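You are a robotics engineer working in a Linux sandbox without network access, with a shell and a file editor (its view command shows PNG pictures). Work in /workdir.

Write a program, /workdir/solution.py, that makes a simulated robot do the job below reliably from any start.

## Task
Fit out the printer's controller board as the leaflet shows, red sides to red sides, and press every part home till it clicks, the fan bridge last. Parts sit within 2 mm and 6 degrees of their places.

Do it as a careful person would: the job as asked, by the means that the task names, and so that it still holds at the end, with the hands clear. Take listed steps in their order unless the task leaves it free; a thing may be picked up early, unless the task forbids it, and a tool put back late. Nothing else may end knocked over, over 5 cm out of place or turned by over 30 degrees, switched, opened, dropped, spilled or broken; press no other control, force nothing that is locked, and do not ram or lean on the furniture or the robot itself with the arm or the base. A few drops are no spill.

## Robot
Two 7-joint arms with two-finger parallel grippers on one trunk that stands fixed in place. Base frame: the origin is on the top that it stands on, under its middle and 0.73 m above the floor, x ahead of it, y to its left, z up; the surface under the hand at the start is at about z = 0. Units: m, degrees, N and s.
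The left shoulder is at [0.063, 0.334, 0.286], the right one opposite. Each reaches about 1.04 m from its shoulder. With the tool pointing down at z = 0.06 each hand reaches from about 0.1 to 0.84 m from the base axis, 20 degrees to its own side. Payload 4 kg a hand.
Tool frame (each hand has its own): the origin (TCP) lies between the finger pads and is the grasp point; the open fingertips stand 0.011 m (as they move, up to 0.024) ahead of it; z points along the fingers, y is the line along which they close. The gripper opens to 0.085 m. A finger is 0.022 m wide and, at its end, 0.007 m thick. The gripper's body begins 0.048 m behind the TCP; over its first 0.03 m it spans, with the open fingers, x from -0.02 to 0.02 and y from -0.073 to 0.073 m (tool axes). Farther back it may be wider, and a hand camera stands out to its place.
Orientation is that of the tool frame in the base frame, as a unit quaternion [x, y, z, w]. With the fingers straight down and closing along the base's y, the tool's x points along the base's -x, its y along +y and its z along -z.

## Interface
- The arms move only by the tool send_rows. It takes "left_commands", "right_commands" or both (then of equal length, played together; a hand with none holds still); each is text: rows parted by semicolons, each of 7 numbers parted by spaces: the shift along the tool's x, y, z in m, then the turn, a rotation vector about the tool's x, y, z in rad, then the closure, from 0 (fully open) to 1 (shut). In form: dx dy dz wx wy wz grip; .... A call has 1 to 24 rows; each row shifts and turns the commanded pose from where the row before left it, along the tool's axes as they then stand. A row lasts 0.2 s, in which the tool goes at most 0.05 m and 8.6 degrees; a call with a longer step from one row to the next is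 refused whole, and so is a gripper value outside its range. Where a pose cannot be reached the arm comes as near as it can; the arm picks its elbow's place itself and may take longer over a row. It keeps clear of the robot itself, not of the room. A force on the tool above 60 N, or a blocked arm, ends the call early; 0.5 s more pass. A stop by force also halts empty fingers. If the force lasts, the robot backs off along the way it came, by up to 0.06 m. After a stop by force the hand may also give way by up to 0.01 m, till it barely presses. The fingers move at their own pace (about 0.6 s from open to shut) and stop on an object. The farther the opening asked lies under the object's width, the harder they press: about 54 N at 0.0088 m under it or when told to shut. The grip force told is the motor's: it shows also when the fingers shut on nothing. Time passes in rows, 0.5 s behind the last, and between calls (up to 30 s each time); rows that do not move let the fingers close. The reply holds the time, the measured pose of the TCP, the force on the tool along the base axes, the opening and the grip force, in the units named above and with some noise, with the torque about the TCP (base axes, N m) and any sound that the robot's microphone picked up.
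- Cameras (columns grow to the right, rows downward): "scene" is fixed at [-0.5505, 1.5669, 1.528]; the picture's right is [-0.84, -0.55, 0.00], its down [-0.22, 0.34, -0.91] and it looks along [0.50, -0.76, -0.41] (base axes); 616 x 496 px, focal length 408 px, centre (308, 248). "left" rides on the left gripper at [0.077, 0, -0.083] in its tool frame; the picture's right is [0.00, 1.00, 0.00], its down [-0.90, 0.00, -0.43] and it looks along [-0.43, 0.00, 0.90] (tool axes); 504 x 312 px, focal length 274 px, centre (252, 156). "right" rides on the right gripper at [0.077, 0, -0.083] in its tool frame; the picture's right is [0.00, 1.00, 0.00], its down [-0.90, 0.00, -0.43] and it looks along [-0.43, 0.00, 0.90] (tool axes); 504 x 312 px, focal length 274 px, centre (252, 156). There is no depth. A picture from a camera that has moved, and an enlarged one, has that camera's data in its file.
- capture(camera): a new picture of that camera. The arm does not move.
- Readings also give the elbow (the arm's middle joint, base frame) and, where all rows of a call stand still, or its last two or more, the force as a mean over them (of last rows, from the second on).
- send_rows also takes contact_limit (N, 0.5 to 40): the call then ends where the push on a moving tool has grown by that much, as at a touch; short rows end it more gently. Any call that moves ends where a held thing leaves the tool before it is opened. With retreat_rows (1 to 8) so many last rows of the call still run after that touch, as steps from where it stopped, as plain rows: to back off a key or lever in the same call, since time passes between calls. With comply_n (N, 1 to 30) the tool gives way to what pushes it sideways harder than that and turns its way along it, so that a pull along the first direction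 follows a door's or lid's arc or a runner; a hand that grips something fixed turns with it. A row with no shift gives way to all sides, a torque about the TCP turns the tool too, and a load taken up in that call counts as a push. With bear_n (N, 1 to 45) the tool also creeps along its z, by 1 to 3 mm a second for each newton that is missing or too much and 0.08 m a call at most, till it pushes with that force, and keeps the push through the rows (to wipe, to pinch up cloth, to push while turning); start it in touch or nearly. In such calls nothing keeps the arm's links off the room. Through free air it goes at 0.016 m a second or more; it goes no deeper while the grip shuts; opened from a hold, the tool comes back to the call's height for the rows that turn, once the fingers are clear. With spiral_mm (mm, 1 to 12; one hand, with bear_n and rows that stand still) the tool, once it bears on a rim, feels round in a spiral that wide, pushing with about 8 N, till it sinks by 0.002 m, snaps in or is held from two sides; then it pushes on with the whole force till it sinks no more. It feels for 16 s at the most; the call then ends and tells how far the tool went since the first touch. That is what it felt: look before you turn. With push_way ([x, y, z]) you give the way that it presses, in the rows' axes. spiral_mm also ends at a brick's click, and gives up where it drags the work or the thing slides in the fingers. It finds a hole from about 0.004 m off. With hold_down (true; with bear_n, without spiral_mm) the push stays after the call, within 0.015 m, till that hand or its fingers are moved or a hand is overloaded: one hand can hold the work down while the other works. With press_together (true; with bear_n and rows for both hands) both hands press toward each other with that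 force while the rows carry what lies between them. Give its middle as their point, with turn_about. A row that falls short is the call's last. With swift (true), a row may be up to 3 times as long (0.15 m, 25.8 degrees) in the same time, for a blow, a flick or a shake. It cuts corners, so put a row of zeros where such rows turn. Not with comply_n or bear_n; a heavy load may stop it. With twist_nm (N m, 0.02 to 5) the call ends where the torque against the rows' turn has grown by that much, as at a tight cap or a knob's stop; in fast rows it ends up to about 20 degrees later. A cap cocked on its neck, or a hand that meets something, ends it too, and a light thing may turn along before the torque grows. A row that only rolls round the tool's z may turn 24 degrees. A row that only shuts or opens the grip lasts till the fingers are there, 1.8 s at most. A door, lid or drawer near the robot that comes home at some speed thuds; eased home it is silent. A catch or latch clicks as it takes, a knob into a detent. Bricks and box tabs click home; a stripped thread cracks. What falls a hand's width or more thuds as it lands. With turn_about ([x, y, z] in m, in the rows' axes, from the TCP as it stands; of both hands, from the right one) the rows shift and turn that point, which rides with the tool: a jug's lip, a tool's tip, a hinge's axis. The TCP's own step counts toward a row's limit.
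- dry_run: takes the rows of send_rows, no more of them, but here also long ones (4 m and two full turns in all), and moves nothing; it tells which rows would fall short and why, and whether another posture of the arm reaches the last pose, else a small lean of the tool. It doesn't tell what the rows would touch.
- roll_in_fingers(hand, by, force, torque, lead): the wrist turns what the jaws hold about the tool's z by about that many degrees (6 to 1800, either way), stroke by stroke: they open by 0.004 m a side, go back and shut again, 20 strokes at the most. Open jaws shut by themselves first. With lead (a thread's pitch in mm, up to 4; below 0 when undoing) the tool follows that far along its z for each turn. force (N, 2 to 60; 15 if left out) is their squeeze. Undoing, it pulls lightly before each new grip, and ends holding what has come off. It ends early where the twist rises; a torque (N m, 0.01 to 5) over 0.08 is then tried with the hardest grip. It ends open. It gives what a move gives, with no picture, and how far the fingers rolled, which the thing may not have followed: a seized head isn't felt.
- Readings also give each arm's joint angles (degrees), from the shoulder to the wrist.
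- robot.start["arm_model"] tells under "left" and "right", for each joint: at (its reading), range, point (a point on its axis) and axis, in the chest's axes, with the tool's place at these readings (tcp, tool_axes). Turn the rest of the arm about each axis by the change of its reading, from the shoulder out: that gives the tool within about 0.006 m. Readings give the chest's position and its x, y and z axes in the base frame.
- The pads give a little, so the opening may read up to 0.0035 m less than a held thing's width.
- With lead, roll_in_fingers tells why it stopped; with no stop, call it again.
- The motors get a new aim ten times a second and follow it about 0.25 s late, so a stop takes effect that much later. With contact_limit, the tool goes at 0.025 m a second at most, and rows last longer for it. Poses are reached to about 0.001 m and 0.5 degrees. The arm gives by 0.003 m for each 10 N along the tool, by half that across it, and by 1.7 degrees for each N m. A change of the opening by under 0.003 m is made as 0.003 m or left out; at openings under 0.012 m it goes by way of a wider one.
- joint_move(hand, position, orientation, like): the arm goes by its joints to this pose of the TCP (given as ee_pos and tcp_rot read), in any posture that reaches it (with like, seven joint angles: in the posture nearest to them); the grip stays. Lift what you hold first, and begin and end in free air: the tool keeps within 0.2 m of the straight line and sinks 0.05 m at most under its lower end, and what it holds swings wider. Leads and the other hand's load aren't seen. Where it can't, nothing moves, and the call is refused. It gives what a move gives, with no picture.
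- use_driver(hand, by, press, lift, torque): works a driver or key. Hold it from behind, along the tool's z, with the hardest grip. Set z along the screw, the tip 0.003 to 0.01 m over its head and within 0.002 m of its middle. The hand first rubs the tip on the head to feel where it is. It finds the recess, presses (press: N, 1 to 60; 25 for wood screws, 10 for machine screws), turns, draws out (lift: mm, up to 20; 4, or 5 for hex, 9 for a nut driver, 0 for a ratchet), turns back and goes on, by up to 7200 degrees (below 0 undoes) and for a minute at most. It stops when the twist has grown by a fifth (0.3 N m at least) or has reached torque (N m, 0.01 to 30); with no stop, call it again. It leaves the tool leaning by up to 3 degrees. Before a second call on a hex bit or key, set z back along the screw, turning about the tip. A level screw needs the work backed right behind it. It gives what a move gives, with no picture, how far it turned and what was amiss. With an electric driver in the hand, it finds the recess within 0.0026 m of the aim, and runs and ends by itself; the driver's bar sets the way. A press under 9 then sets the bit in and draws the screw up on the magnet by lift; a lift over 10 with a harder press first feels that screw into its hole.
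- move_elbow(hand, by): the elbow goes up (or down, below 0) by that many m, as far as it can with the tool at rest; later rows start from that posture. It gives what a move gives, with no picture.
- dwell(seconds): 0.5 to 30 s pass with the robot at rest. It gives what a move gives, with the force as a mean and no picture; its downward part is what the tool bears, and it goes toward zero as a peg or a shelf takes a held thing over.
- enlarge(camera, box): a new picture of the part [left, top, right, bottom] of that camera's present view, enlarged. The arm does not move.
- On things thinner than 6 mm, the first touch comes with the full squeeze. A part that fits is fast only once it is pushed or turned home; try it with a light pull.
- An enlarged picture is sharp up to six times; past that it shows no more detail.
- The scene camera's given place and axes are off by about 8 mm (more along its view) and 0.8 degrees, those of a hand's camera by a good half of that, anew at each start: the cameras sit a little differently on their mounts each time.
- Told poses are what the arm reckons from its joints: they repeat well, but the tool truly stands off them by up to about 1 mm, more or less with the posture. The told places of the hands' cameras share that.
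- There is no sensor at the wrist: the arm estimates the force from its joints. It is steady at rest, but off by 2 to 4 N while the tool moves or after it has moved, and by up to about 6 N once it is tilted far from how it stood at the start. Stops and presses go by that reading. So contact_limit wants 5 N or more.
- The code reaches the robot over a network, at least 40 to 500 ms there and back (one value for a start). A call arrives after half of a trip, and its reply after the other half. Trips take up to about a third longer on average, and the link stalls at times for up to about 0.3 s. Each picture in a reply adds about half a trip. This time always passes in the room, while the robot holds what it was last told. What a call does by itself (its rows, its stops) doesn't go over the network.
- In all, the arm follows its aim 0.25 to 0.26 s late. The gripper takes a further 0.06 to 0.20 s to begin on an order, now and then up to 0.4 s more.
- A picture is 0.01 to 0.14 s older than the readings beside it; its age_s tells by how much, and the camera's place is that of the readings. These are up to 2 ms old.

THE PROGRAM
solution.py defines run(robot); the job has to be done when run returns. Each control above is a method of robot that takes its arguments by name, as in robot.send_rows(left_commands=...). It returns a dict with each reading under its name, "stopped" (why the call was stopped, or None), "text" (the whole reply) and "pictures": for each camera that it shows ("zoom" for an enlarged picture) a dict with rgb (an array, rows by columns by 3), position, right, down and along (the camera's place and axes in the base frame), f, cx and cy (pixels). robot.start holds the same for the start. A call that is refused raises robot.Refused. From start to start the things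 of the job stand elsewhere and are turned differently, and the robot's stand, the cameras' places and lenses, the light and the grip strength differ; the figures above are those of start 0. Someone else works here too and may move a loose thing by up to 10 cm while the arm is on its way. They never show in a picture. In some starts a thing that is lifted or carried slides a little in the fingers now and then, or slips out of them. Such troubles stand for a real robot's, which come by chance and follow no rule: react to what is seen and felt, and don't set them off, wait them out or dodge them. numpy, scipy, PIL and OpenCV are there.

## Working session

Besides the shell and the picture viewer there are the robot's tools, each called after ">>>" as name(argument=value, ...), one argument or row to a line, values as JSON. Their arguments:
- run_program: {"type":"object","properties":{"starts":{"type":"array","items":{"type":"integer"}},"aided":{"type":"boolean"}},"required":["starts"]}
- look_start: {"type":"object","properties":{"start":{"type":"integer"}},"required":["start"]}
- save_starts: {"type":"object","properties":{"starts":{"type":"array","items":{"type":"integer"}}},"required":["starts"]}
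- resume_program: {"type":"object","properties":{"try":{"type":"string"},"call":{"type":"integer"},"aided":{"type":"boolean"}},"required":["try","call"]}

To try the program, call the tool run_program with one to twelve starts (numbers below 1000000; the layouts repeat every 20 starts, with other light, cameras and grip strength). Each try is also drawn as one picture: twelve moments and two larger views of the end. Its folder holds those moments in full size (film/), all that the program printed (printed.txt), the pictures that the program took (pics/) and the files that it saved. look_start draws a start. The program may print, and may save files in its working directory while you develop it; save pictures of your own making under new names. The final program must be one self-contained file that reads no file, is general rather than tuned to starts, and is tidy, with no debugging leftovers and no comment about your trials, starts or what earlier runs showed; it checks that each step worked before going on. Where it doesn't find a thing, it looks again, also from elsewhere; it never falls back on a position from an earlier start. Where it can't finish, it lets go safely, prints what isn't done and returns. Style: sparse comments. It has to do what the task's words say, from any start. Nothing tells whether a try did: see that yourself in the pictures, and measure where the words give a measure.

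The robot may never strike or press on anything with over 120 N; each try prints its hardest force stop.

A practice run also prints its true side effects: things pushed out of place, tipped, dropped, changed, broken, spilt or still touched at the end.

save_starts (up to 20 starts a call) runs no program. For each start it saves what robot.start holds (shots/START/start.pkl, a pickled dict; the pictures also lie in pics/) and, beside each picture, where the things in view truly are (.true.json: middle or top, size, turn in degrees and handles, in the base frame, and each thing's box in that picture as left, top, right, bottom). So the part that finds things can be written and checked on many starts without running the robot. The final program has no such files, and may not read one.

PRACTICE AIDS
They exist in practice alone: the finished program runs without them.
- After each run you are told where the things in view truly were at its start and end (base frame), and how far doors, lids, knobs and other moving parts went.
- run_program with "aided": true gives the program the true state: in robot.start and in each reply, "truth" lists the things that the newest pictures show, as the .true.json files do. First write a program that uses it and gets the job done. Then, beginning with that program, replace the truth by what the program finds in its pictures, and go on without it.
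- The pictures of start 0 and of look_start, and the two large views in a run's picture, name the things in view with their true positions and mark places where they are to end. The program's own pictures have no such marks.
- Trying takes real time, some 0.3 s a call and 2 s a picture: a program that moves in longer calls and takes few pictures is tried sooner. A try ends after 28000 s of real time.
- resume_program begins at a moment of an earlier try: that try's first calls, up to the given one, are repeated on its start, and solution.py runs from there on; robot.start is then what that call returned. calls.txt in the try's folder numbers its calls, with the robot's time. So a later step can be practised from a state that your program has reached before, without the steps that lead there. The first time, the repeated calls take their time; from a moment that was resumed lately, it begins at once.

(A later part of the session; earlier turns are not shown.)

```bash
cd /workdir; cat dev/l_job.py
```

```text
# ---------------------------------------------------------------- the job

GIVE, MOST_PUSH = 0.13 * MM, 48
# An arm that pushes down creeps away from its shoulder, by this share of its reach for each newton.
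CREEP = 0.00035
# Beside Trouble, what a picture with nothing to fit in it raises.
SETBACKS = (Trouble, ValueError, IndexError, cv2.error)


def beyond(values, limit):
    return values - np.clip(values, -limit, limit)


class Job(Hands):

    def __init__(self, robot):
        super().__init__(robot)
        self.done, self.stale, self.setback = [], False, None

    def seat_poses(self, task):
        T = self.board.pose @ pose(np.array(task.place) * MM)
        return [T] if task.name in KEYED else [T, T @ HALF_TURN]

    def seats_for(self, part):
        return self.seat_poses(next(task for task in SEATS if task.name == part.name and task not in self.done))

    def watch(self, hand):
        """Turn the other hand's camera on a held part from where it adds the most to the holder's view; gives the hands that see it."""
        (part, grasp), watcher, tool = self.held[hand], OTHER[hand], self.tool(hand)
        foot, screens = part.pose[:3, 3], [(finger_shape(grasp.width), tool), *nearby(self.standing(), part.middle, 0.1)]

        def worth(azimuth, lean):
            eye = apply(view_pose(foot, 0.25, azimuth, lean), CAMERA[:3, 3])
            return in_sight(part, eye, screens) * (1 - (unit(eye - foot) @ unit(apply(tool, CAMERA[:3, 3]) - foot)) ** 2)

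        self.spread(watcher)
        distances = np.array([0.19, 0.25, 0.32, 0.42]) + 0.5 * part.shape.radius
        for azimuth, lean in sorted(itertools.product(range(0, 360, 30), (72, 60, 48, 36)), key=lambda a: -worth(*a)):
            if self.face(watcher, foot - 0.008 * UP, [azimuth], lean, distances, self.board) is not None:
                debug("watch", azimuth, lean, worth(azimuth, lean))
                return [hand, watcher]
        return [hand]

    def board_views(self, hands, part):
        return [self.register(self.picture(h, part.middle - 0.007 * UP, 0.03 + 1.7 * part.shape.radius)) for h in hands]

    def align(self, hand, cameras, hover):
        """Bring the held part to a pose over its socket, by sight."""
        part, grasp = self.held[hand]
        for height in (0.012, 0, 0, 0):
            self.move(hand, shifted(hover, height * UP) @ grasp.local, 0.005, exact=not height, contact_limit=6)
            before = part.pose
            self.measure(hand, self.board_views(cameras, part), wander=0.2)
            if not height and gap(part.pose, before) < 0.8 * MM and angle(part.pose, before) < 1.5:
                break
        self.move(hand, shifted(hover, -1.5 * MM * UP) @ grasp.local, exact=True)

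    def press(self, hand, goal):
        """Push down toward a tool pose, giving way to the sides, till it clicks or will go no farther; then ease off."""
        zero, clicks, aim, extra, borne = self.force(hand), self.clicks, self.tool(hand)[:3, 3], 1, 0
        inward = forward(hand, self.joints(hand))[0][0, 0] - aim
        for _ in range(40):
            force, ahead = self.force(hand) - zero, goal[:3, 3] - self.tool(hand)[:3, 3]
            debug("  press", -ahead / MM, force, self.clicks - clicks)
            if force[2] > MOST_PUSH or ahead[2] > 4 * MM or extra == 0:
                break
            extra -= self.clicks > clicks
            aside = GIVE * beyond(force, 2.5) + 0.6 * beyond(ahead, 0.6 * MM) + CREEP * inward * (force[2] - borne)
            step = np.r_[0.6 * ahead[:2], -1.3 * MM] if force[2] < 4 else np.r_[aside[:2], -1.8 * MM]
            aim, borne = aim + step, max(force[2], 2)
            if self.shift(hand, step):
                return self.clicks > clicks
        self.shift(hand, self.tool(hand)[:3, 3] - aim)
        debug("  eased", (self.tool(hand)[:3, 3] - goal[:3, 3]) / MM, self.force(hand) - zero)
        return self.clicks > clicks

    def insert(self, hand, seat, task):
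        """Put the held part in its socket and let go of it there."""
        part, grasp = self.held[hand]
        start, postures = self.reaches(hand, part, seat, grasp, True, margin=0.4)
        if not postures:
            raise Trouble(f"the {part.name} cannot be put in as it is held")
        self.travel(hand, start, postures)
        depth = (task.rim - task.place[2]) * MM
        hover = shifted(seat, UP * (depth + 3 * MM))
        self.move(hand, shifted(hover, 0.012 * UP) @ grasp.local, contact_limit=10)
        cameras = self.watch(hand)
        for proud in (4 * MM, depth - 2 * MM, depth - 1.5 * MM):
            self.align(hand, cameras, hover)
            debug("aligned", part.name, hand, "half-turned" if angle(seat, self.board.pose) > 90 else "")
            clicked = self.press(hand, seat @ grasp.local)
            if clicked:
                break
            self.measure(hand, self.board_views(cameras, part), wander=0.2)
            debug("no click", untwist(inv(seat) @ part.pose) * np.repeat([1000, 57.3], 3))
            if gap(part.pose, seat) < proud and angle(part.pose, seat) < 5:
                break
            self.move(hand, shifted(self.tool(hand), 0.012 * UP), 0.004)
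        else:
            raise Trouble(f"the {part.name} does not go in")
        self.record(task, part, clicked)
        self.let_go(hand)
        self.confirm(hand, cameras, part, seat, task)

    def record(self, task, part, home):
        part.loose = not home
        self.done = [t for t in self.done if t != task] + [task] * bool(home)

    def sits(self, cameras, part, seat):
        """Whether a part is seen at its seat."""
        part.pose, others = seat, nearby(self.standing(part), apply(seat, part.shape.middle), 0.1)
        views = self.board_views(cameras, part)
        fits = [fit_edges(part.shape, shifted(seat, UP * z * MM), views, REACHES[2:], (1, 1, 2, 2, 2, 2), others, 0.2) for z in (0, 2, 4)]
        T, support = max(fits, key=lambda f: f[1] - 15 * gap(f[0], seat))
        debug_fit("seated", part, T, support, views)
        return support > 0.45 and gap(T, seat) < 1.5 * MM and angle(T, seat) < 5

    def confirm(self, hand, cameras, part, seat, task):
        """Look at a part in its socket; press it with the fingertips if it has not clicked or stands proud."""
        seen = self.sits(cameras, part, seat)
        self.park(OTHER[hand])
        self.line(hand, backed(self.tool(hand), 0.04))
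        if seen and task in self.done:
            return
        stance = self.fingertip_stance(part, apply(seat, [UP * part.shape.hi[:, 2].max()]))
        if not stance:
            raise Trouble(f"the {part.name} cannot be pressed")
        hand, T, postures = stance
        self.fingertips_over(hand, shifted(T, 0.005 * UP), postures)
        clicked = self.press(hand, T)
        self.move(hand, backed(T, 0.06))
        self.record(task, part, clicked or task in self.done)
        self.inspect(part)
        debug("pushed", clicked, untwist(inv(seat) @ part.pose) * np.repeat([1000, 57.3], 3))
        off = min(gap(part.pose, S) / (2 * MM) + angle(part.pose, S) / 12 for S in self.seat_poses(task))
        self.record(task, part, off < (2.6 if task in self.done else 0.8))

    def neighbours(self, shape, T, reach):
        """The loose things within reach of a shape at a pose, the nearest first."""
        gaps = {t: t.shape.distance(apply(inv(t.pose) @ T, shape.corners)).min() for t in self.things if t.loose}
        return sorted((t for t in gaps if gaps[t] < reach), key=gaps.get)

    def cost_without(self, other, part):
        self.things.remove(other)
        cost = self.plan(part, part.pose).cost
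        self.things.append(other)
        return cost

    def set_aside(self, part):
        """Move a part to open table; where it is hard to grip, move what hems it in, or drag it."""
        plan = self.plan(part, part.pose)
        for other in self.neighbours(part.shape, part.pose, 0.06) if plan.cost > 10 else ():
            if other is not part and self.cost_without(other, part) + self.plan(other, other.pose).cost < plan.cost:
                self.inspect(other)
                part, plan = other, self.plan(other, other.pose)
                break
        way = plan.cost > 24 and (plan.cost == np.inf or self.random.random() < 0.5) and self.drag_way(part)
        if way:
            return self.drag(part, *way)
        if plan.cost == np.inf:
            raise Trouble(f"the {part.name} cannot be got at")
        debug("aside", part.name, part.middle, plan.cost, plan.hand, plan.grasp.width, plan.grasp.opening, lean(part.pose @ plan.grasp.local))
        self.pick(part, plan.hand, plan.grasp)
        self.put_down(plan.hand, self.seats_for(part))

    def tidy_hands(self):
        """Bring both hands up and have them empty."""
        for hand in HANDS:
            if self.held[hand] and not self.holds(hand, self.held[hand][1].width):
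                self.things.remove(self.held[hand][0])
                self.held[hand], self.stale = None, True
            if self.tool(hand)[2, 3] < 0.08:
                self.line(hand, shifted(self.tool(hand), UP * (0.1 - self.tool(hand)[2, 3])), 0.01)
        for hand in HANDS:
            if self.held[hand]:
                self.put_down(hand, self.seats_for(self.held[hand][0]))

    def loose(self, name):
        return [t for t in self.things if t.loose and t.name == name]

    def advance(self, task, attempt):
        """Fit a part, or take one step that makes this easier."""
        self.tidy_hands()
        if self.stale or not self.loose(task.name):
            self.survey(elsewhere=not self.stale or attempt % 4 == 3)
            self.stale = False
        seats, parts = self.seat_poses(task), self.loose(task.name)
        # A part that stays missing may lie under the bridge.
        in_the_way = self.neighbours(SHAPES[task.name], seats[0], 0.02) if parts else self.loose("bridge") * (attempt % 3 == 2)
        if not parts + in_the_way:
            raise Trouble(f"no {task.name} is to be seen")
        part = in_the_way[0] if in_the_way else min(parts, key=lambda p: self.plan(p, p.pose, seats).cost)
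        for bridge in self.loose("bridge"):
            part = bridge if in_sight(part, part.middle + UP, [(bridge.shape, bridge.pose)]) < 0.7 else part
        self.inspect(part)
        if part.name != task.name or len(in_the_way) > 1:
            return self.set_aside(part)
        cost, hand, grasp, seat = self.plan(part, part.pose, seats)
        if cost >= min(self.plan(part, part.pose).cost + 9 + attempt, 24):
            return self.set_aside(part)
        debug("plan", task.name, part.middle, round(cost, 1), hand, grasp.width, grasp.opening, lean(part.pose @ grasp.local), seat is None)
        self.pick(part, hand, grasp, seat is not None)
        if seat is None:
            seat, hand = self.hand_over(hand, seats), OTHER[hand]
        self.insert(hand, seat, task)

    def persist(self, step, tries):
        """Repeat a step till it tells that it is done."""
        for attempt in range(tries):
            try:
                if step(attempt):
                    return True
            except SETBACKS as setback:
                debug_trouble(setback)
                self.setback = setback
                self.stale |= isinstance(setback, Lost) or attempt % 4 == 1
        return False

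    def fit(self, task):
        return self.persist(lambda attempt: task in self.done or self.advance(task, attempt), 12)

    def finish(self):
        self.tidy_hands()
        for hand in HANDS:
            self.park(hand)
        return True

    def work(self):
        if self.persist(lambda _: self.set_up(), 3):
            for task in SEATS[:-1] * 2:
                self.fit(task)
            if len(self.done) == len(SEATS) - 1:
                self.fit(SEATS[-1])
        self.persist(lambda _: self.finish(), 3)


def run(robot):
    job = Job(robot)
    job.work()
    missing = ", ".join(task.name for task in SEATS if task not in job.done)
    print(f"Not fitted: {missing}. Last setback: {job.setback}." if missing else "All parts are fitted.")
```

```bash
cd /workdir; cat dev/h_motion.py dev/j_look.py
```

```text
# ---------------------------------------------------------------- moving the arms

class Trouble(Exception):
    """A step did not work out; the caller looks again and retries."""


class Declined(Trouble):
    """The robot refused a call."""


def rows_between(start, goal, closure, step):
    d = inv(start) @ goal
    spin = untwist(d)[3:]
    n = int(max(1, np.ceil(np.linalg.norm(d[:3, 3]) / step), np.ceil(np.degrees(np.linalg.norm(spin)) / 8)))
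    return [[*Rotation.from_rotvec(-spin * i / n).apply(d[:3, 3] / n), *spin / n, closure] for i in range(n)]


class Arms:
    """Both arms, their cameras, and the things that they have to keep clear of."""

    def __init__(self, robot):
        self.robot, self.reply = robot, robot.start
        self.closure = {h: 0.0 for h in HANDS}
        self.mount = {h: np.eye(4) for h in HANDS}
        self.gain = {h: white_balance(robot.start["pictures"][h]["rgb"]) for h in HANDS}
        self.held = {h: None for h in HANDS}
        self.trail = {h: [] for h in HANDS}
        self.things = []
        self.clicks = 0
        self.random = np.random.default_rng(0)

    def call(self, control, **arguments):
        try:
            self.reply = {**self.reply, **getattr(self.robot, control)(**arguments)}
        except self.robot.Refused as refusal:
            raise Declined(str(refusal)) from None
        self.clicks += sum(line.count("snap") + line.count("click") for line in self.reply["text"].splitlines() if line.startswith("heard"))
        for hand in HANDS:
            if self.held[hand]:
                part, grasp = self.held[hand]
                part.pose = self.tool(hand) @ inv(grasp.local)
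        return self.reply

    def tool(self, hand):
        return pose(self.reply[hand + "_ee_pos"], Rotation.from_quat(self.reply[hand + "_tcp_rot"]).as_matrix())

    def joints(self, hand):
        return np.radians(self.reply[hand + "_joint angles"])

    def opening(self, hand):
        return self.reply[hand + "_opening"]

    def force(self, hand):
        return np.array(self.reply[hand + "_wrist_force"])

    def holds(self, hand, width):
        return max(width - 4 * MM, 1.5 * MM) < self.opening(hand) < width + 1.5 * MM and self.reply[hand + "_gripper_force"] > 5

    def send(self, hand, rows, **options):
        for i in range(0, len(rows), 24):
            text = "; ".join(" ".join(f"{v:.6f}" for v in row) for row in rows[i:i + 24])
            if self.call("send_rows", **{hand + "_commands": text}, **options)["stopped"]:
                break
        return self.reply["stopped"]

    def still(self, hand, count):
        return [[0, 0, 0, 0, 0, 0, self.closure[hand]]] * count

    def shift(self, hand, by):
        """Shift the commanded pose along the base axes."""
        return self.send(hand, [[*by @ self.tool(hand)[:3, :3], 0, 0, 0, self.closure[hand]]] + self.still(hand, 2))

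    def line(self, hand, goal, step=0.02, **options):
        """Straight move; gives the reason if it was stopped."""
        return self.send(hand, rows_between(self.tool(hand), goal, self.closure[hand], step) + self.still(hand, 2), **options)

    def move(self, hand, goal, step=0.02, exact=False, **options):
        """Straight move that has to arrive."""
        for _ in range(4 if exact else 2):
            if self.line(hand, goal, step, **options):
                raise Trouble(f"the {hand} hand was stopped: {self.reply['stopped']}")
            if gap(self.tool(hand), goal) < (0.2 if exact else 2.5) * MM and angle(self.tool(hand), goal) < (0.25 if exact else 3):
                break
        if gap(self.tool(hand), goal) > 4 * MM:
            raise Trouble(f"the {hand} hand fell short")

    def set_opening(self, hand, width):
        self.closure[hand] = float(np.clip(1 - width / FULL_OPENING, 0, 1))
        self.send(hand, self.still(hand, 3))

    def gear(self, hand, opening=None, held=None):
        """Balls round a hand, its fingertips and its load."""
        opening = self.opening(hand) if opening is None else opening
        balls = np.r_[hand_balls(opening), [(0, s * (opening / 2 + 0.004), tip_reach(opening) - 0.012, 0.014) for s in (-1, 1)]]
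        if held or self.held[hand]:
            part, grasp = held or self.held[hand]
            half = np.ptp(part.shape.corners, axis=0) / 2
            along = np.array([max(half[0] - 0.015, 0), 0, 0])
            ends = apply(inv(grasp.local), [part.shape.middle - along, part.shape.middle + along])
            balls = np.r_[balls, chain(*ends, 5 if along[0] else 1, np.linalg.norm(half - along))]
        return balls

    def balls(self, hand):
        return arm_balls(hand, self.joints(hand), self.gear(hand))[0]

    def standing(self, *but):
        but = [*but, *(held[0] for held in self.held.values() if held)]
        return [t for t in self.things if t not in but]

    def clearance(self, hand, q, gear, things, other=True):
        """For rows of joint angles, the room to the table, the things and the robot, with the other arm as it stands or parked."""
        balls = arm_balls(hand, q, gear)
        centres, radii = balls[:, 4:, :3].reshape(-1, 3), balls[:, 4:, 3].ravel()
        free = centres[:, 2] - radii
        for thing in things:
            local = apply(inv(thing.pose), centres)
            near = np.linalg.norm(local - thing.shape.middle, axis=1) - radii < thing.shape.radius + 0.04
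            if near.any() and thing.name != "robot":
                free[near] = np.minimum(free[near], thing.shape.distance(local[near]) - radii[near])
        return np.min([free.reshape(len(balls), -1).min(1), ball_gap(balls, np.r_[TRUNK, COLUMNS[COLUMNS[:, 1] * SIDE[hand] < 0]]),
                       ball_gap(balls[:, 11:], COLUMNS), ball_gap(balls[:, 14:], balls[:, :5]),
                       ball_gap(balls, self.balls(OTHER[hand]) if other else PARKED_BALLS[OTHER[hand]]) - 0.01], 0)

    def choices(self, hand, goal, then=None, gear=None, other=True, but=None, margin=1.0):
        """Good postures at a goal, the cheapest first; 'then' is a pose near by and an opening to which the hand goes on."""
        q, room = postures(hand, goal)
        index, things = np.flatnonzero(room > 5 * margin), self.standing(but)
        if len(index) and then:
            following, more = postures(hand, then[0])
            room = np.where(np.abs(following - q).max(1) < 1.0, np.minimum(room, more), -1)
            index = np.flatnonzero(room > 5 * margin)
            if len(index):
                index = index[self.clearance(hand, following[index], hand_balls(then[1]), things, False) > 0.003 * margin]
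        if len(index):
            index = index[self.clearance(hand, q[index], self.gear(hand) if gear is None else gear, things, other) > 0.008 * margin]
        cost = np.abs(q - self.joints(hand)) @ JOINT_COST + 2.5 * np.abs(SWIVEL) + 15 / np.maximum(room, 1)
        return [(cost[i], q[i]) for i in sorted(index, key=lambda i: cost[i])]

    def path_clear(self, hand, a, b, slack=0.17):
        t = np.linspace(0, 1, 3 + int(np.abs(b - a) @ JOINT_COST / 0.05))
        q = a + (b - a) * t[:, None]
        tcp = forward(hand, q)[0][:, -1]
        along = np.clip((tcp - tcp[0]) @ unit(tcp[-1] - tcp[0]), 0, np.linalg.norm(tcp[-1] - tcp[0]))
        stray = np.linalg.norm(tcp - tcp[0] - along[:, None] * unit(tcp[-1] - tcp[0]), axis=1).max()
        if stray > slack or tcp[:, 2].min() < min(tcp[0, 2], tcp[-1, 2]) - 0.04:
            return False
        gear, gain = self.gear(hand), 0.03 * np.abs(b - a) @ JOINT_COST * t
        height = (arm_balls(hand, q, gear)[:, 4:] @ [0, 0, 1, -1]).min(1)
        return all((room >= np.minimum(wanted, np.minimum(room[0] + gain, room[-1] + gain[::-1]) - 0.003)).all()
                   for room, wanted in ((height, 0.055), (self.clearance(hand, q, gear, self.standing()), 0.02)))

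    def plain_route(self, hand, goal):
        """Joint waypoints to a posture, or None; a load is kept low and near the straight line, where a fall does the least harm."""
        start, slack = self.joints(hand), 0.04 if self.held[hand] else 0.17
        if self.path_clear(hand, start, goal, slack):
            return [goal]
        a, b = forward(hand, np.array([start, goal]))[0][:, -1]
        t = np.linspace(0, 1, 3 + int(np.abs(goal - start) @ JOINT_COST / 1.2))[1:-1, None]
        for level in (0.11, 0.135, 0.16, 0.2):
            line = np.maximum(a + (b - a) * t, (0.14, -1, level))
            way = pinned(hand, start + (goal - start) * t, line)
            on_line = np.abs(forward(hand, way)[0][:, -1] - line).max() < 0.03
            if on_line and self.clearance(hand, way, self.gear(hand), self.standing()).min() > 0.022:
                if all(self.path_clear(hand, *leg, slack) for leg in zip([start, *way], [*way, goal])):
                    return [*way, goal]
        return None

    def roundabout_route(self, hand, goal):
        start = self.joints(hand)
        if self.path_clear(hand, start, goal):
            return [goal]
        outward, inward = [], []
        for trial in range(80):
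            share = self.random.choice([0, 1, self.random.uniform(0.1, 0.9)], p=[0.15, 0.15, 0.7])
            via = start + (goal - start) * share + self.random.normal(0, 0.05 + 0.007 * trial, 7)
            via[1] -= np.sign(via[1]) * self.random.uniform(0, 0.4)
            via = np.clip(via, JOINT_MIN + 0.15, JOINT_MAX - 0.1)
            if self.clearance(hand, via, self.gear(hand), self.standing())[0] < 0.03:
                continue
            first, second = self.path_clear(hand, start, via), self.path_clear(hand, via, goal)
            if first and second:
                return [via, goal]
            for a, b in [(via, v) for v in inward[-3:] if first] + [(v, via) for v in outward[-3:] if second]:
                if self.path_clear(hand, a, b):
                    return [a, b, goal]
            outward += [via] * first
            inward += [via] * second
        return None

    def swing(self, hand, q, goal=None, splits=4):
        """One joint move; where the robot declines it, its halves."""
        places, R = forward(hand, q)
        T = pose(places[0, -1], R[0]) if goal is None else goal
        try:
            self.call("joint_move", hand=hand, position=T[:3, 3].tolist(), like=np.degrees(q).tolist(),
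                      orientation=Rotation.from_matrix(T[:3, :3]).as_quat().tolist())
        except Declined:
            debug("refused", hand, splits, np.degrees(self.joints(hand)), np.degrees(q), T[:3, 3])
            return splits > 0 and self.swing(hand, (self.joints(hand) + q) / 2, None, splits - 1) and self.swing(hand, q, goal, splits - 1)
        if self.reply["stopped"]:
            raise Trouble(f"the {hand} arm was stopped: {self.reply['stopped']}")
        return True

    def reach(self, hand, options):
        """Go to the first of the options (posture, pose, ...) to which there is a way, a plain one if any; gives that option."""
        for router, some in ((self.plain_route, options[:12]), (self.roundabout_route, options[:4])):
            for option in some:
                start, way = self.joints(hand), router(hand, option[0])
                if way and all(self.swing(hand, via) for via in way[:-1]) and self.swing(hand, *option[:2]):
                    self.trail[hand] += [start, *way[:-1]]
                    return option
        return None

    def travel(self, hand, goal, postures):
        """Go to a pose through free air in one of the given postures, the other arm having made way."""
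        self.park(OTHER[hand])
        if not self.reach(hand, [(q, goal) for _, q in postures]):
            raise Trouble(f"no way for the {hand} arm")

    def withdraw(self, hand):
        """Try to take an arm out to its own side, if need be by the way that it came."""
        parked, trail = np.r_[PARKED[:6], self.joints(hand)[6].clip(-2.8, 2.8)], self.trail[hand]
        while np.abs(self.joints(hand) - parked)[:6].max() > 0.15 and not self.reach(hand, [(parked, None)]):
            free = trail and self.clearance(hand, trail[-1], self.gear(hand), self.standing())[0] > 0.015
            if not (free and self.path_clear(hand, self.joints(hand), trail[-1]) and self.swing(hand, trail.pop())):
                return False
        trail.clear()
        return True

    def edge_away(self, hand):
        """Shift a hand a little, toward where it has the most room."""
        points = self.tool(hand)[:3, 3] + 0.03 * DIRECTIONS[DIRECTIONS[:, 2] > 0]
        q = pinned(hand, np.tile(self.joints(hand), (len(points), 1)), points)
        places, R = forward(hand, q[self.clearance(hand, q, self.gear(hand), self.standing()).argmax()])
        self.line(hand, pose(places[0, -1], R[0]), contact_limit=8)

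    def park(self, hand):
        for _ in range(3):
            if self.withdraw(hand) or (not self.held[OTHER[hand]] and self.withdraw(OTHER[hand]) and self.withdraw(hand)):
                return
            self.edge_away(hand)
        raise Trouble(f"the {hand} arm cannot make way")

# ---------------------------------------------------------------- looking

class Lost(Trouble):
    """A part is not where it was thought to be."""


AROUND = range(0, 360, 45)


def in_sight(part, eye, screens):
    """The share of a part's edges that the screens (shape, pose) leave open to a point."""
    rays = apply(part.pose, part.shape.points[part.shape.outline(apply(inv(part.pose), eye))]) - eye
    passing = [shape.cast(apply(inv(T), eye), rays @ T[:3, :3]).min(0) > 0.99 for shape, T in screens]
    return np.mean(np.all([np.ones(len(rays), bool), *passing], 0))


class Eyes(Arms):
    """Keeps the list of things true by looking at them."""

    def zoom(self, hand, low, high):
        return self.call("enlarge", camera=hand, box=[*map(float, low), *map(float, high)])["pictures"]["zoom"]

    def pixel(self, hand, point):
        x, y, z = apply(inv(self.tool(hand) @ CAMERA @ self.mount[hand]), point)
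        return PICTURE / 2 + FOCAL * np.array([x, y]) / max(z, 0.01), z

    def picture(self, hand, point, size):
        """An enlargement in which a thing of that size at that point fits."""
        centre, depth = self.pixel(hand, point)
        half = PICTURE / 2 / np.clip(PICTURE[1] * depth / (FOCAL * size), 1, 6)
        centre = np.clip(centre, half, PICTURE - half)
        return View(self, hand, self.zoom(hand, centre - half, centre + half))

    def panorama(self, hand):
        """The whole view at twice the size."""
        tiles = [[self.zoom(hand, PICTURE / 2 * (u, v), PICTURE / 2 * (u + 1, v + 1)) for u in (0, 1)] for v in (0, 1)]
        return View(self, hand, {**tiles[0][0], "rgb": np.vstack([np.hstack([t["rgb"] for t in row]) for row in tiles])})

    def spread(self, hand):
        if self.closure[hand]:
            self.set_opening(hand, FULL_OPENING)

    def rest(self):
        self.call("dwell", seconds=0.6)

    def vantages(self, hand, point, azimuths, lean, distances, subject=None):
        """Places from which a hand's camera has a point in sight, as (posture, tool pose, azimuth, cost); the cheapest first."""
        found = []
        for azimuth, distance in itertools.product(azimuths, distances):
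            eye = (view_pose(point, distance, azimuth, lean) @ CAMERA)[:3, 3]
            sight = chain(eye, point + 0.06 * unit(eye - point), 12, 0.01)
            if any(a == azimuth for _, _, a, _ in found) or ball_gap(sight, np.r_[TRUNK, COLUMNS, self.balls(OTHER[hand])[:-7]]) < 0:
                continue
            screens = nearby(self.standing(subject), point, distance)
            if any(shape.cast(apply(inv(T), eye), ((point - eye) @ T[:3, :3])[None]).min() < 1 - 0.012 / distance for shape, T in screens):
                continue
            hidden = 1 - in_sight(subject, eye, screens) if subject and subject.loose else 0
            for roll in range(0, 360, 90):
                T = view_pose(point, distance, azimuth, lean, roll)
                for cost, q in self.choices(hand, T)[:1]:
                    if ball_gap(sight[2:], arm_balls(hand, q, np.zeros((0, 4)))[0, :13]) > 0:
                        found.append((q, T, azimuth, cost + 20 * distance + 25 * hidden))
        return sorted(found, key=lambda f: f[3])

    def face(self, hand, point, azimuths, lean, distances, subject):
        """Turn a hand's camera on a point; gives the azimuth it looks from, or None."""
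        reached = self.reach(hand, self.vantages(hand, point, azimuths, lean, distances, subject)[:3])
        if reached:
            self.rest()
        return reached and reached[2]

    def visit(self, stances):
        for hand, T in stances:
            self.park(OTHER[hand])
            if self.reach(hand, [(q, T) for _, q in self.choices(hand, T)[:4]]):
                self.rest()
                yield hand

    def overview(self, elsewhere=False):
        """Stances from which the hands together see the whole bench: the plain ones, or others drawn by lot."""
        stances, y = [], self.board.pose[1, 3]
        for hand in HANDS[::-1]:
            if not elsewhere:
                for x, dy, roll in ((0.25, 0.2, 0), (0.22, 0.12, 180)):
                    stances.append((hand, view_pose((x, y + dy * SIDE[hand], 0), 0.48, roll=roll)))
                continue
            self.park(OTHER[hand])
            for x, dy in ((0.12, 0.02), (0.34, 0.05), (0.34, 0.28), (0.12, 0.28)):
                point = np.array([x, y + dy * SIDE[hand], 0.05])
                some = self.vantages(hand, point, np.add(AROUND, self.random.uniform(0, 45)), 25, (0.36, 0.45))
                stances += [(hand, some[self.random.integers(len(some))][1])] if some else []
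        return stances

    def set_up(self):
        """Find the board, the leaflet and the way the cameras sit, and then all the rest."""
        wall = Thing("wall", WALL, pose((0.385, 1.2, 0), turn((0, 1, 0), 20)))
        self.mount = {h: np.eye(4) for h in HANDS}
        self.things = [wall, Thing("robot", FEET, np.eye(4)), Thing("robot", MAST, np.eye(4))]
        for hand in HANDS:
            self.move(hand, shifted(self.tool(hand), UP * max(0.37 - self.tool(hand)[2, 3], 0)), 0.04)
        sweep = ("right", 0.1), ("right", -0.1), ("left", 0.3), ("left", 0.1)
        for hand in self.visit([(h, view_pose((0.24, y, 0), 0.5)) for h, y in sweep]):
            self.board = find_board(View(self, hand, self.call("capture", camera=hand)["pictures"][hand]), self.random)
            if self.board:
                break
        else:
            raise Trouble("the board is not to be seen")
        centre, far, near = self.board.middle, [], []
        self.things += [self.board, Thing("neighbours", NEIGHBOURS, pose((0, centre[1], 0)))]
        cover = Thing("cover", Shape([block("any", 230, 0, 250, 500, 0, 50)]), pose((0, centre[1], 0)))
        self.things.append(cover)
        for hand in HANDS[::-1]:
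            far += [self.panorama(hand) for _ in self.visit([s for s in self.overview() if s[0] == hand])]
            for azimuths, lean in (((90, 45, 135), 35), ((0, 180), 25), ((270, 315, 225), 35), ((45, 225), 30), ((135, 315), 30)):
                if self.face(hand, centre, azimuths, lean, (0.24, 0.32, 0.4), cover) is not None:
                    near.append(self.picture(hand, centre, 0.14))
        self.things.remove(cover)
        support = calibrate(self.board, near + far, self.random)
        debug("calibrated", len(near), len(far), support, self.board.pose[:3, 3], [untwist(m) * 1000 for m in self.mount.values()])
        if support < 0.5:
            raise Trouble("the board does not look as it should")
        self.things.remove(wall)
        self.things += [find_leaflet(far, self.board), Thing("leaflet", LEAFLET, shifted(NEXT_LEAFLET, (0, centre[1], 0)))]
        self.survey(views=far)
        return True

    def survey(self, elsewhere=False, views=None):
        """Find the holders and the loose parts anew."""
        for hand in HANDS:
            self.park(hand)
            self.spread(hand)
        stances = self.overview(elsewhere)
        views = views or [self.panorama(hand) for hand in self.visit(stances)]
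        if not views:
            raise Trouble("the hands find no place to look from")
        fixed = [t for t in self.things if not t.loose and t.name != "holder"]
        scans = [Scan(view, fixed) for view in views]
        holders = find_holders(scans, self.board, self.random)
        big = max(holders, [t for t in self.things if t.name == "holder"], key=len) + find_bridge(scans, fixed, self.board, self.random)
        spots, zooms = find_spots(scans, self.board), []
        self.things = fixed + big
        for hand in self.visit(stances[::-1]):
            zooms.append([])
            for point, _ in spots:
                if (np.abs(self.pixel(hand, point)[0] / PICTURE - 0.5) < 0.48).all() and not showing(zooms[-1], point, 0.025):
                    zooms[-1].append(self.picture(hand, point, 0.05))
        for part in find_parts(spots, zooms, self.things, self.random, lenient=elsewhere):
            if sum(t.name == part.name for t in self.things) < sum(seat[0] == part.name for seat in SEATS):
                self.things.append(part)
        debug_survey(self, views)

    def locate(self, part, views, anew=False):
        """Fit a part's pose, starting from where it is thought to be; gives the pose and the edge support."""
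        shape, point, others = part.shape, part.middle, self.standing(part)
        views = showing(views, point, 0.004) or views
        if part.name == "bridge":
            return fit_edges(shape, part.pose, views, (4, 3) + REACHES, (3, 3, 3, 5, 5, 5), nearby(others, point, 0.1))
        scans = [Scan(view, others, point) for view in views]
        stages, settle = [(12, 16, 2.5, 10), (6, 20, 1.5, 5), (3, 24, 0.6, 2)], resting(shape, -0.002, 0.05, others)
        poses = [part.pose, *search(shape, np.tile(part.pose, (12, 1, 1)), scans, stages, self.random, settle=settle)[0]]
        if anew:
            poses += [T for _, T in guesses(shape, point, None, scans, others, self.random)[:5]]
        T, support, _ = refine(shape, poses, scans, nearby(others, point))
        if part.name in KEYED:
            T, support, _ = refine(shape, [T, T @ HALF_TURN], scans, nearby(others, point))
        return T, support

    def inspect(self, part):
        """Look at a part from near by and from several sides, and place it and its neighbours anew."""
        point, views, azimuths = part.middle, [], AROUND
        for hand in sorted(HANDS, key=lambda h: (0.2 - point[1]) * SIDE[h]):
            while len(views) < (3 if nearby([self.board], point, 0.02) else 2):
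                self.park(OTHER[hand])
                self.spread(hand)
                azimuth = self.face(hand, point, azimuths, 30, np.array([0.22, 0.3, 0.38]) + 0.5 * part.shape.radius, part)
                if azimuth is None:
                    break
                views.append(self.picture(hand, point, 0.035 + 1.7 * part.shape.radius))
                azimuths = [a for a in azimuths if 80 < (a - azimuth) % 360 < 280]
        T, support = self.locate(part, views, anew=True) if views else (None, 0)
        debug_fit("inspect", part, T, support, views)
        if support < 0.55:
            raise Lost(f"the {part.name} is not where it was")
        part.pose, part.views = T, views
        for other in self.standing(part):
            if other.loose and other.name != "bridge" and len(showing(views, other.middle, 0.006)) > 1:
                T, support = self.locate(other, views)
                other.pose = T if support > 0.6 else other.pose

    def register(self, view):
        """Shift a view so that it has the board just where it is known to be."""
        parts = [(t.shape, t.pose) for t in self.things if t.name in SHAPES]
        T, support = fit_edges(BOARD, self.board.pose, [view], REACHES, (2, 2, 2, 0.15, 0.15, 0.15), parts)
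        debug("register", view.hand, round(float(support), 2), (T[:3, 3] - self.board.pose[:3, 3]) / MM)
        if support > 0.35:
            view.told = self.board.pose @ inv(T) @ view.told
        return view
```

```bash
cd /workdir; cat dev/sm.sh; W=200 dev/sm.sh 037_start121 | head -150 | cut -c1-190
```

```text
#!/bin/bash
python3 /workdir/dev/lg.py "$@" | grep -v keyed | sed 's/head pan, tilt: \[[^]]*\]//' | grep -vE "reply (send_rows|joint_move|dwell) \{[^}]*\} *$" | grep -vE "seated|: contact$|touched|179\.|held thing left the tool$" | cut -c1-${W:-190}
68 bridge 0.5945 [ 0.291 -0.08 0.022] 0.6403
68 bridge 0.5945 [ 0.287 -0.018 0.022] 0.2752
68 bridge 0.5945 [ 0.283 -0.038 0.022] 0.2473
68 bridge 0.5945 [ 0.451 -0.137 0.047] 0.3657
68 bridge 0.5945 [0.054 0.032 0.044] 0.1131
68 bridge 0.5995 [ 0.302 -0.068 0.036] 0.3381
110 #1 survey bridge[290,-82,20] plug[209,-351,3] relay[397,-269,7] red fu[285,-321,-1] stick[384,137,24] blue f[126,0,0] blue d[64,241,5] gold d[381,265,8] blue d[238,169,7]
116 #2 inspect blue driver 0.7 change [-1.1 0.9 2.1 0.0 -0.3 1.1]
116 plan blue driver [0.236 0.167 0.007] 5.5 right 0.0203 0.0293 13.63 True
120 #3 pick blue driver 0.5 change [-0.3 0.4 0.2 0.0 0.0 0.1]
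194 #9 held blue driver 0.4 change [-0.1 0.2 -0.1 -0.1 -0.8 0.0]
194 no click [ 0.813 0.144 0.518 -0.279 -0.793 0.543]
222 #11 inspect blue driver 0.7 change [ 1.0 3.0 3.2 19.1 0.1 -0.1]
222 plan blue driver [0.286 0.016 0.028] 0.8 right 0.0095 0.0185 4.2495 False
286 #17 inspect blue driver 0.7 change [-3.1 -1.4 -1.6 0.7 -3.8 -0.3]
286 plan blue driver [0.062 0.24 0.009] 6.9 right 0.0203 0.0263 13.3989 True
296 #18 pick blue driver 0.4 change [-0.1 -1.1 0.4 0.1 0.4 -0.0]
304 TROUBLE something is in the way of the right hand
314 plan blue driver [0.063 0.24 0.01 ] 12.5 right 0.0203 0.0263 11.6417 True
323 #20 pick blue driver 0.4 change [-0.3 -1.2 0.2 -0.0 1.7 -0.3]
331 TROUBLE something is in the way of the right hand
361 bridge 0.6765 [ 0.289 -0.08 0.022] 0.6567
400 #21 survey bridge[290,-81,20] plug[210,-350,4] relay[397,-268,8] stick[384,137,25] red fu[288,-320,1] blue f[126,0,1] blue d[64,240,6] gold d[380,264,11]
407 #22 inspect blue driver 0.6 change [-2.1 -1.4 -1.6 0.5 -5.3 -0.1]
407 plan blue driver [0.063 0.24 0.009] 18.9 right 0.0203 0.0263 11.201 True
416  reply send_rows {'contact_limit': 10} right hand out of reach, approached as far as the arm can: row 2 (row 2: the arm would meet the robot's body; short by 0.005 m and 0.0 degrees)
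417  reply send_rows {'contact_limit': 10} right hand out of reach, approached as far as the arm can: row 1 (row 1: the arm would meet the robot's body; short by 0.005 m and 0.0 degrees)
418 TROUBLE the right hand fell short
428 aside blue driver [0.063 0.24 0.01 ] 12.4811 left 0.0203 0.0293 43.1879
432 #24 pick blue driver 0.5 change [-0.0 -0.7 0.2 0.0 -0.4 -0.1]
443 lay blue driver left [0.126 0.107 0.009]
462 #26 inspect blue driver 0.6 change [ -1.4 3.4 8.6 33.2 2.1 173.5]
462 plan blue driver [0.135 0.105 0.007] 5.0 right 0.0203 0.0293 13.637 True
484 #29 held blue driver 0.6 change [-2.3 -0.4 0.0 -0.0 -1.4 0.0]
490 TROUBLE something is in the way of the left hand
494 lay blue driver right [0.128 0.124 0.008]
506 plan blue driver [0.133 0.12 0.007] 5.0 right 0.0203 0.0293 13.2736 True
538 #34 held blue driver 0.5 change [-0.7 0.3 -0.6 -0.4 0.4 -0.2]
560 #36 held blue driver 0.6 change [-0.3 -0.0 -0.0 -0.5 0.5 -0.0]
585 #37 held blue driver 0.4 change [-0.5 -0.0 2.0 -0.1 1.5 -0.0 ]
585 no click [-0.245 -1.055 4.116 -0.326 1.483 -0.421]
589 #38 held blue driver 0.6 change [-0.3 0.4 1.3 0.5 0.0 -0.8]
595 #39 held blue driver 0.6 change [ 1.3 -0.1 -0.0 0.4 -3.0 -0.2]
601 #40 held blue driver 0.5 change [-0.4 -0.0 0.1 -0.6 0.3 -0.1]
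623 #41 held blue driver 0.5 change [ 0.3 -0.0 0.1 0.0 0.0 -0.1]
623 no click [-0.023 -1.195 5.716 -0.096 -0.563 -0.329]
633 #43 held blue driver 0.5 change [ 0.1 0.1 -0.0 -0.3 -0.5 -0.2]
656 #44 held blue driver 0.6 change [-0.3 0.2 0.1 0.3 0.5 -0.2]
656 no click [ 0.147 0.528 5.618 0.388 0.478 -0.502]
657 TROUBLE the blue driver does not go in
660 lay blue driver left [ 0.129 -0.133 0.011]
695 bridge 0.6819 [ 0.289 -0.08 0.022] 0.6537
735 #45 survey bridge[290,-81,20] plug[210,-351,4] relay[397,-269,7] red fu[285,-321,0] stick[384,137,24] blue f[125,0,0] blue d[134,-133,10] gold d[380,265,10]
741 plan blue driver [ 0.134 -0.134 0.011] 0.7 left 0.0095 0.0185 0.6095 False
775 #50 held blue driver 0.6 change [ 0.1 2.1 -0.2 -0.6 0.2 0.3]
870 bridge 0.6907 [ 0.289 -0.08 0.022] 0.6672
970 #54 survey bridge[288,-81,21] relay[393,-270,6] plug[210,-350,6] blue f[121,2,-1] stick[381,135,27] red fu[285,-321,0] gold d[381,268,7]
970 TROUBLE no blue driver is to be seen
1022 bridge 0.7176 [ 0.289 -0.08 0.022] 0.6872
1100 #55 survey bridge[288,-81,21] relay[394,-267,7] plug[210,-350,8] blue f[122,1,3] red fu[286,-320,-1] blue d[354,33,6] stick[380,135,27] gold d[380,265,8]
1109 aside bridge [ 0.289 -0.081 0.022] 0.2693 right 0.04 0.049 0.3137
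1123 lay bridge right [0.133 0.158 0.022]
1135 plan blue driver [0.353 0.033 0.008] 4.9 right 0.0203 0.0293 13.3281 True
1210 #66 held blue driver 0.6 change [ 2.1 0.5 3.4 -0.2 -11.9 -0.3]
1210 no click [ 2.431 0.251 5.154 -0.025 -11.658 -0.045]
1214 #67 held blue driver 0.5 change [ 0.0 -0.4 -0.1 0.6 0.1 0.1]
1220 #68 held blue driver 0.5 change [-0.4 -0.2 0.0 -0.6 1.9 -0.2]
1226 #69 held blue driver 0.6 change [-0.8 -0.1 1.1 -0.2 7.1 0.0]
1256 no click [-0.012 -0.559 5.719 0.274 -0.106 -0.178]
1289 no click [ 0.778 -0.353 5.868 -0.227 -0.929 -0.749]
1290 TROUBLE the blue driver does not go in
1293 lay blue driver left [ 0.122 -0.096 0.011]
1311 #75 inspect blue driver 0.8 change [-3.2 -3.5 -0.3 -0.1 0.1 0.9]
1311 plan blue driver [ 0.126 -0.096 0.011] 0.7 left 0.0095 0.0185 0.2319 False
1322 #76 pick blue driver 0.4 change [-0.1 -0.0 -0.0 -0.0 -0.2 -0.2]
1329 #77 held blue driver 0.7 change [ 0.3 2.2 -0.6 -0.0 0.0 -0.2]
1374 no click [ 0.363 -2.726 2.949 1.443 0.039 0.044]
1409 no click [ 0.073 0.211 4.834 2.895 0.089 -0.199]
1419 #86 held blue driver 0.7 change [-0.0 1.3 -0.2 4.0 -0.1 0.2]
1455 plan gold driver [0.379 0.265 0.008] 4.9 left 0.0203 0.0293 12.4364 True
1459 #90 pick gold driver 0.3 change [ 0.8 0.8 -0.9 -0.2 0.2 0.1]
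1460 TROUBLE the gold driver has moved
1487 bridge 0.6382 [0.135 0.162 0.022] 0.5786
1523 #91 survey bridge[135,159,19] plug[209,-351,4] relay[397,-269,8] stick[383,136,24] red fu[288,-321,1] blue f[126,0,1] gold d[381,266,7]
1530 #92 inspect gold driver 0.6 change [-2.7 0.8 -4.9 -1.4 0.0 0.9]
1530 plan gold driver [0.377 0.264 0.011] 8.6 left 0.0203 0.0293 12.9544 True
1536 #93 pick gold driver 0.5 change [ 0.5 -0.2 0.3 0.0 1.3 -0.5]
1545 #94 held gold driver 0.8 change [ 3.2 -0.4 -0.1 0.8 -0.1 -0.2]
1556 #95 held gold driver 0.6 change [-0.8 -0.1 -0.0 0.2 -1.1 0.3]
1617 plan red fuse [ 0.285 -0.32 0.003] 10.3 left 0.0182 0.0272 4.0075 True
1626 #101 pick red fuse 0.5 change [-1.0 -1.0 -0.6 1.0 -0.2 -0.4]
1636 TROUBLE the red fuse cannot be handed over as it is held
1637 lay red fuse left [ 0.299 -0.34 0.003]
1655 #103 inspect red fuse 0.9 change [-0.7 -1.2 2.2 -1.0 -0.2 -0.5]
1655 plan red fuse [ 0.3 -0.343 0.002] 10.3 left 0.0182 0.0272 3.7139 True
1665 #104 pick red fuse 0.4 change [-0.1 -0.5 -0.5 0.3 -0.0 0.0]
1675 TROUBLE the red fuse cannot be handed over as it is held
1676 lay red fuse left [ 0.299 -0.332 0.003]
1712 bridge 0.6294 [0.135 0.16 0.022] 0.5798
1749 #106 survey bridge[135,159,19] plug[210,-350,4] red fu[304,-333,-1] relay[397,-269,7] stick[384,137,24] blue f[126,0,1]
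1757 #107 inspect red fuse 0.9 change [-0.3 2.1 -0.4 1.0 0.6 -2.1]
1757 plan red fuse [ 0.304 -0.332 0.001] 8.1 right 0.0182 0.0272 2.5936 True
1805 #112 held red fuse 0.5 change [-0.7 -0.1 -2.5 -0.2 -1.4 -0.3]
1811 #113 held red fuse 0.5 change [-1.2 -0.0 -1.0 -0.2 0.1 0.4 ]
1817 #114 held red fuse 0.6 change [-0.2 -0.0 0.2 -0.2 0.6 0.7]
1842 #115 held red fuse 0.4 change [ 0.3 -0.0 0.2 0.0 0.1 0.1]
1842 no click [ 0.237 0.109 -1.495 -0.186 -0.288 0.26 ]
1882 #117 inspect red fuse 0.3 change [ -0.0 14.1 1.1 1.5 -135.6 117.6]
1882 TROUBLE the red fuse is not where it was
1942 bridge 0.5909 [0.137 0.16 0.022] 0.6341
1942 bridge 0.5909 [0.283 0.014 0.022] 0.2259
1942 bridge 0.5909 [0.141 0.136 0.022] 0.0894
1942 bridge 0.5909 [0.144 0.168 0.025] 0.597
1942 bridge 0.5909 [ 0.055 -0.288 0.022] 0.0615
1942 bridge 0.5909 [0.048 0.028 0.027] 0.0826
2022 #118 survey bridge[135,157,21] plug[210,-350,8] relay[390,-268,8] red fu[273,42,14] stick[381,137,31] blue f[124,0,3]
2031 drag red fuse right [0.26 0.041 0.044] 30.0983 [-0. -0.004 0. ]
2052 #120 inspect red fuse 0.8 change [ 2.4 0.1 -3.9 0.3 -2.4 0.3 ]
2052 drag red fuse right [0.277 0.042 0.043] 30.0983 [-0.014 0. 0. ]
2073 drag red fuse right [0.252 0.042 0.043] 30.0983 [ 0.009 -0.005 0. ]
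2094 #122 inspect red fuse 0.8 change [ 2.2 -0.4 -2.6 0.3 -2.9 -0.0]
2094 drag red fuse left [0.28 0.046 0.043] 30.0983 [-0.012 -0.003 0. ]
2120 drag red fuse left [0.28 0.058 0.04 ] 55.0982 [-0.014 0. 0. ]
2151 drag red fuse right [0.262 0.04 0.041] 0.1494 [0.003 0.005 0. ]
2174 drag red fuse right [0.265 0.046 0.042] 0.1494 [-0.002 -0.008 0. ]
2195 drag red fuse right [0.263 0.04 0.042] 0.1494 [-0. -0.04 0. ]
2216 #127 inspect red fuse 0.8 change [ 4.6 0.1 0.5 1.0 -3.5 0.2 ]
2216 aside red fuse [0.263 0.005 0.014] 8.0258 right 0.0189 0.0225 3.0801
2231 lay red fuse right [0.293 0.264 0.003]
2243 aside blue fuse [ 0.123 -0.001 0.002] 1.9471 right 0.0189 0.0279 11.2563
2258 lay blue fuse right [0.374 0.246 0.004]
2274 #133 inspect blue fuse 0.7 change [-2.6 2.5 -0.9 0.4 -0.1 -0.2]
2274 plan blue fuse [0.371 0.246 0.006] 5.2 left 0.0182 0.0272 2.3465 True
2322 #138 held blue fuse 0.3 change [ 1.9 0.3 0.6 -1.1 -0.0 -0.4]
2322 TROUBLE the blue fuse is not in the right hand as it should be
2325 lay blue fuse right [ 0.132 -0.024 0.01 ]
2360 bridge 0.6324 [0.135 0.162 0.022] 0.577
2393 #139 survey bridge[135,159,19] plug[210,-351,4] relay[397,-269,7] stick[384,137,24] blue f[138,-18,1] red fu[298,267,2]
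2399 #140 inspect blue fuse 0.8 change [-2.5 -1.9 -0.1 -1.3 -0.3 -0.7 ]
2399 plan blue fuse [ 0.135 -0.019 0.002] 10.6 right 0.0182 0.0272 3.5579 True
2472 bridge 0.5914 [0.129 0.162 0.022] 0.5067
2472 bridge 0.5914 [ 0.281 -0.014 0.022] 0.2575
2472 bridge 0.5914 [ 0.287 -0.072 0.022] 0.2019
2472 bridge 0.5914 [0.141 0.167 0.027] 0.2361
2472 bridge 0.5914 [ 0.093 -0.291 0.025] 0.0465
2472 bridge 0.5914 [ 0.442 -0.144 0.053] 0.2742
2568 #143 survey bridge[134,158,20] plug[211,-349,8] stick[374,138,24]
2568 TROUBLE no blue fuse is to be seen
2626 bridge 0.7331 [0.135 0.158 0.022] 0.7124
2715 #144 survey bridge[133,158,22] plug[210,-349,8] relay[382,-268,6] stick[383,132,31] red fu[295,264,5] blue f[213,-52,15]
```

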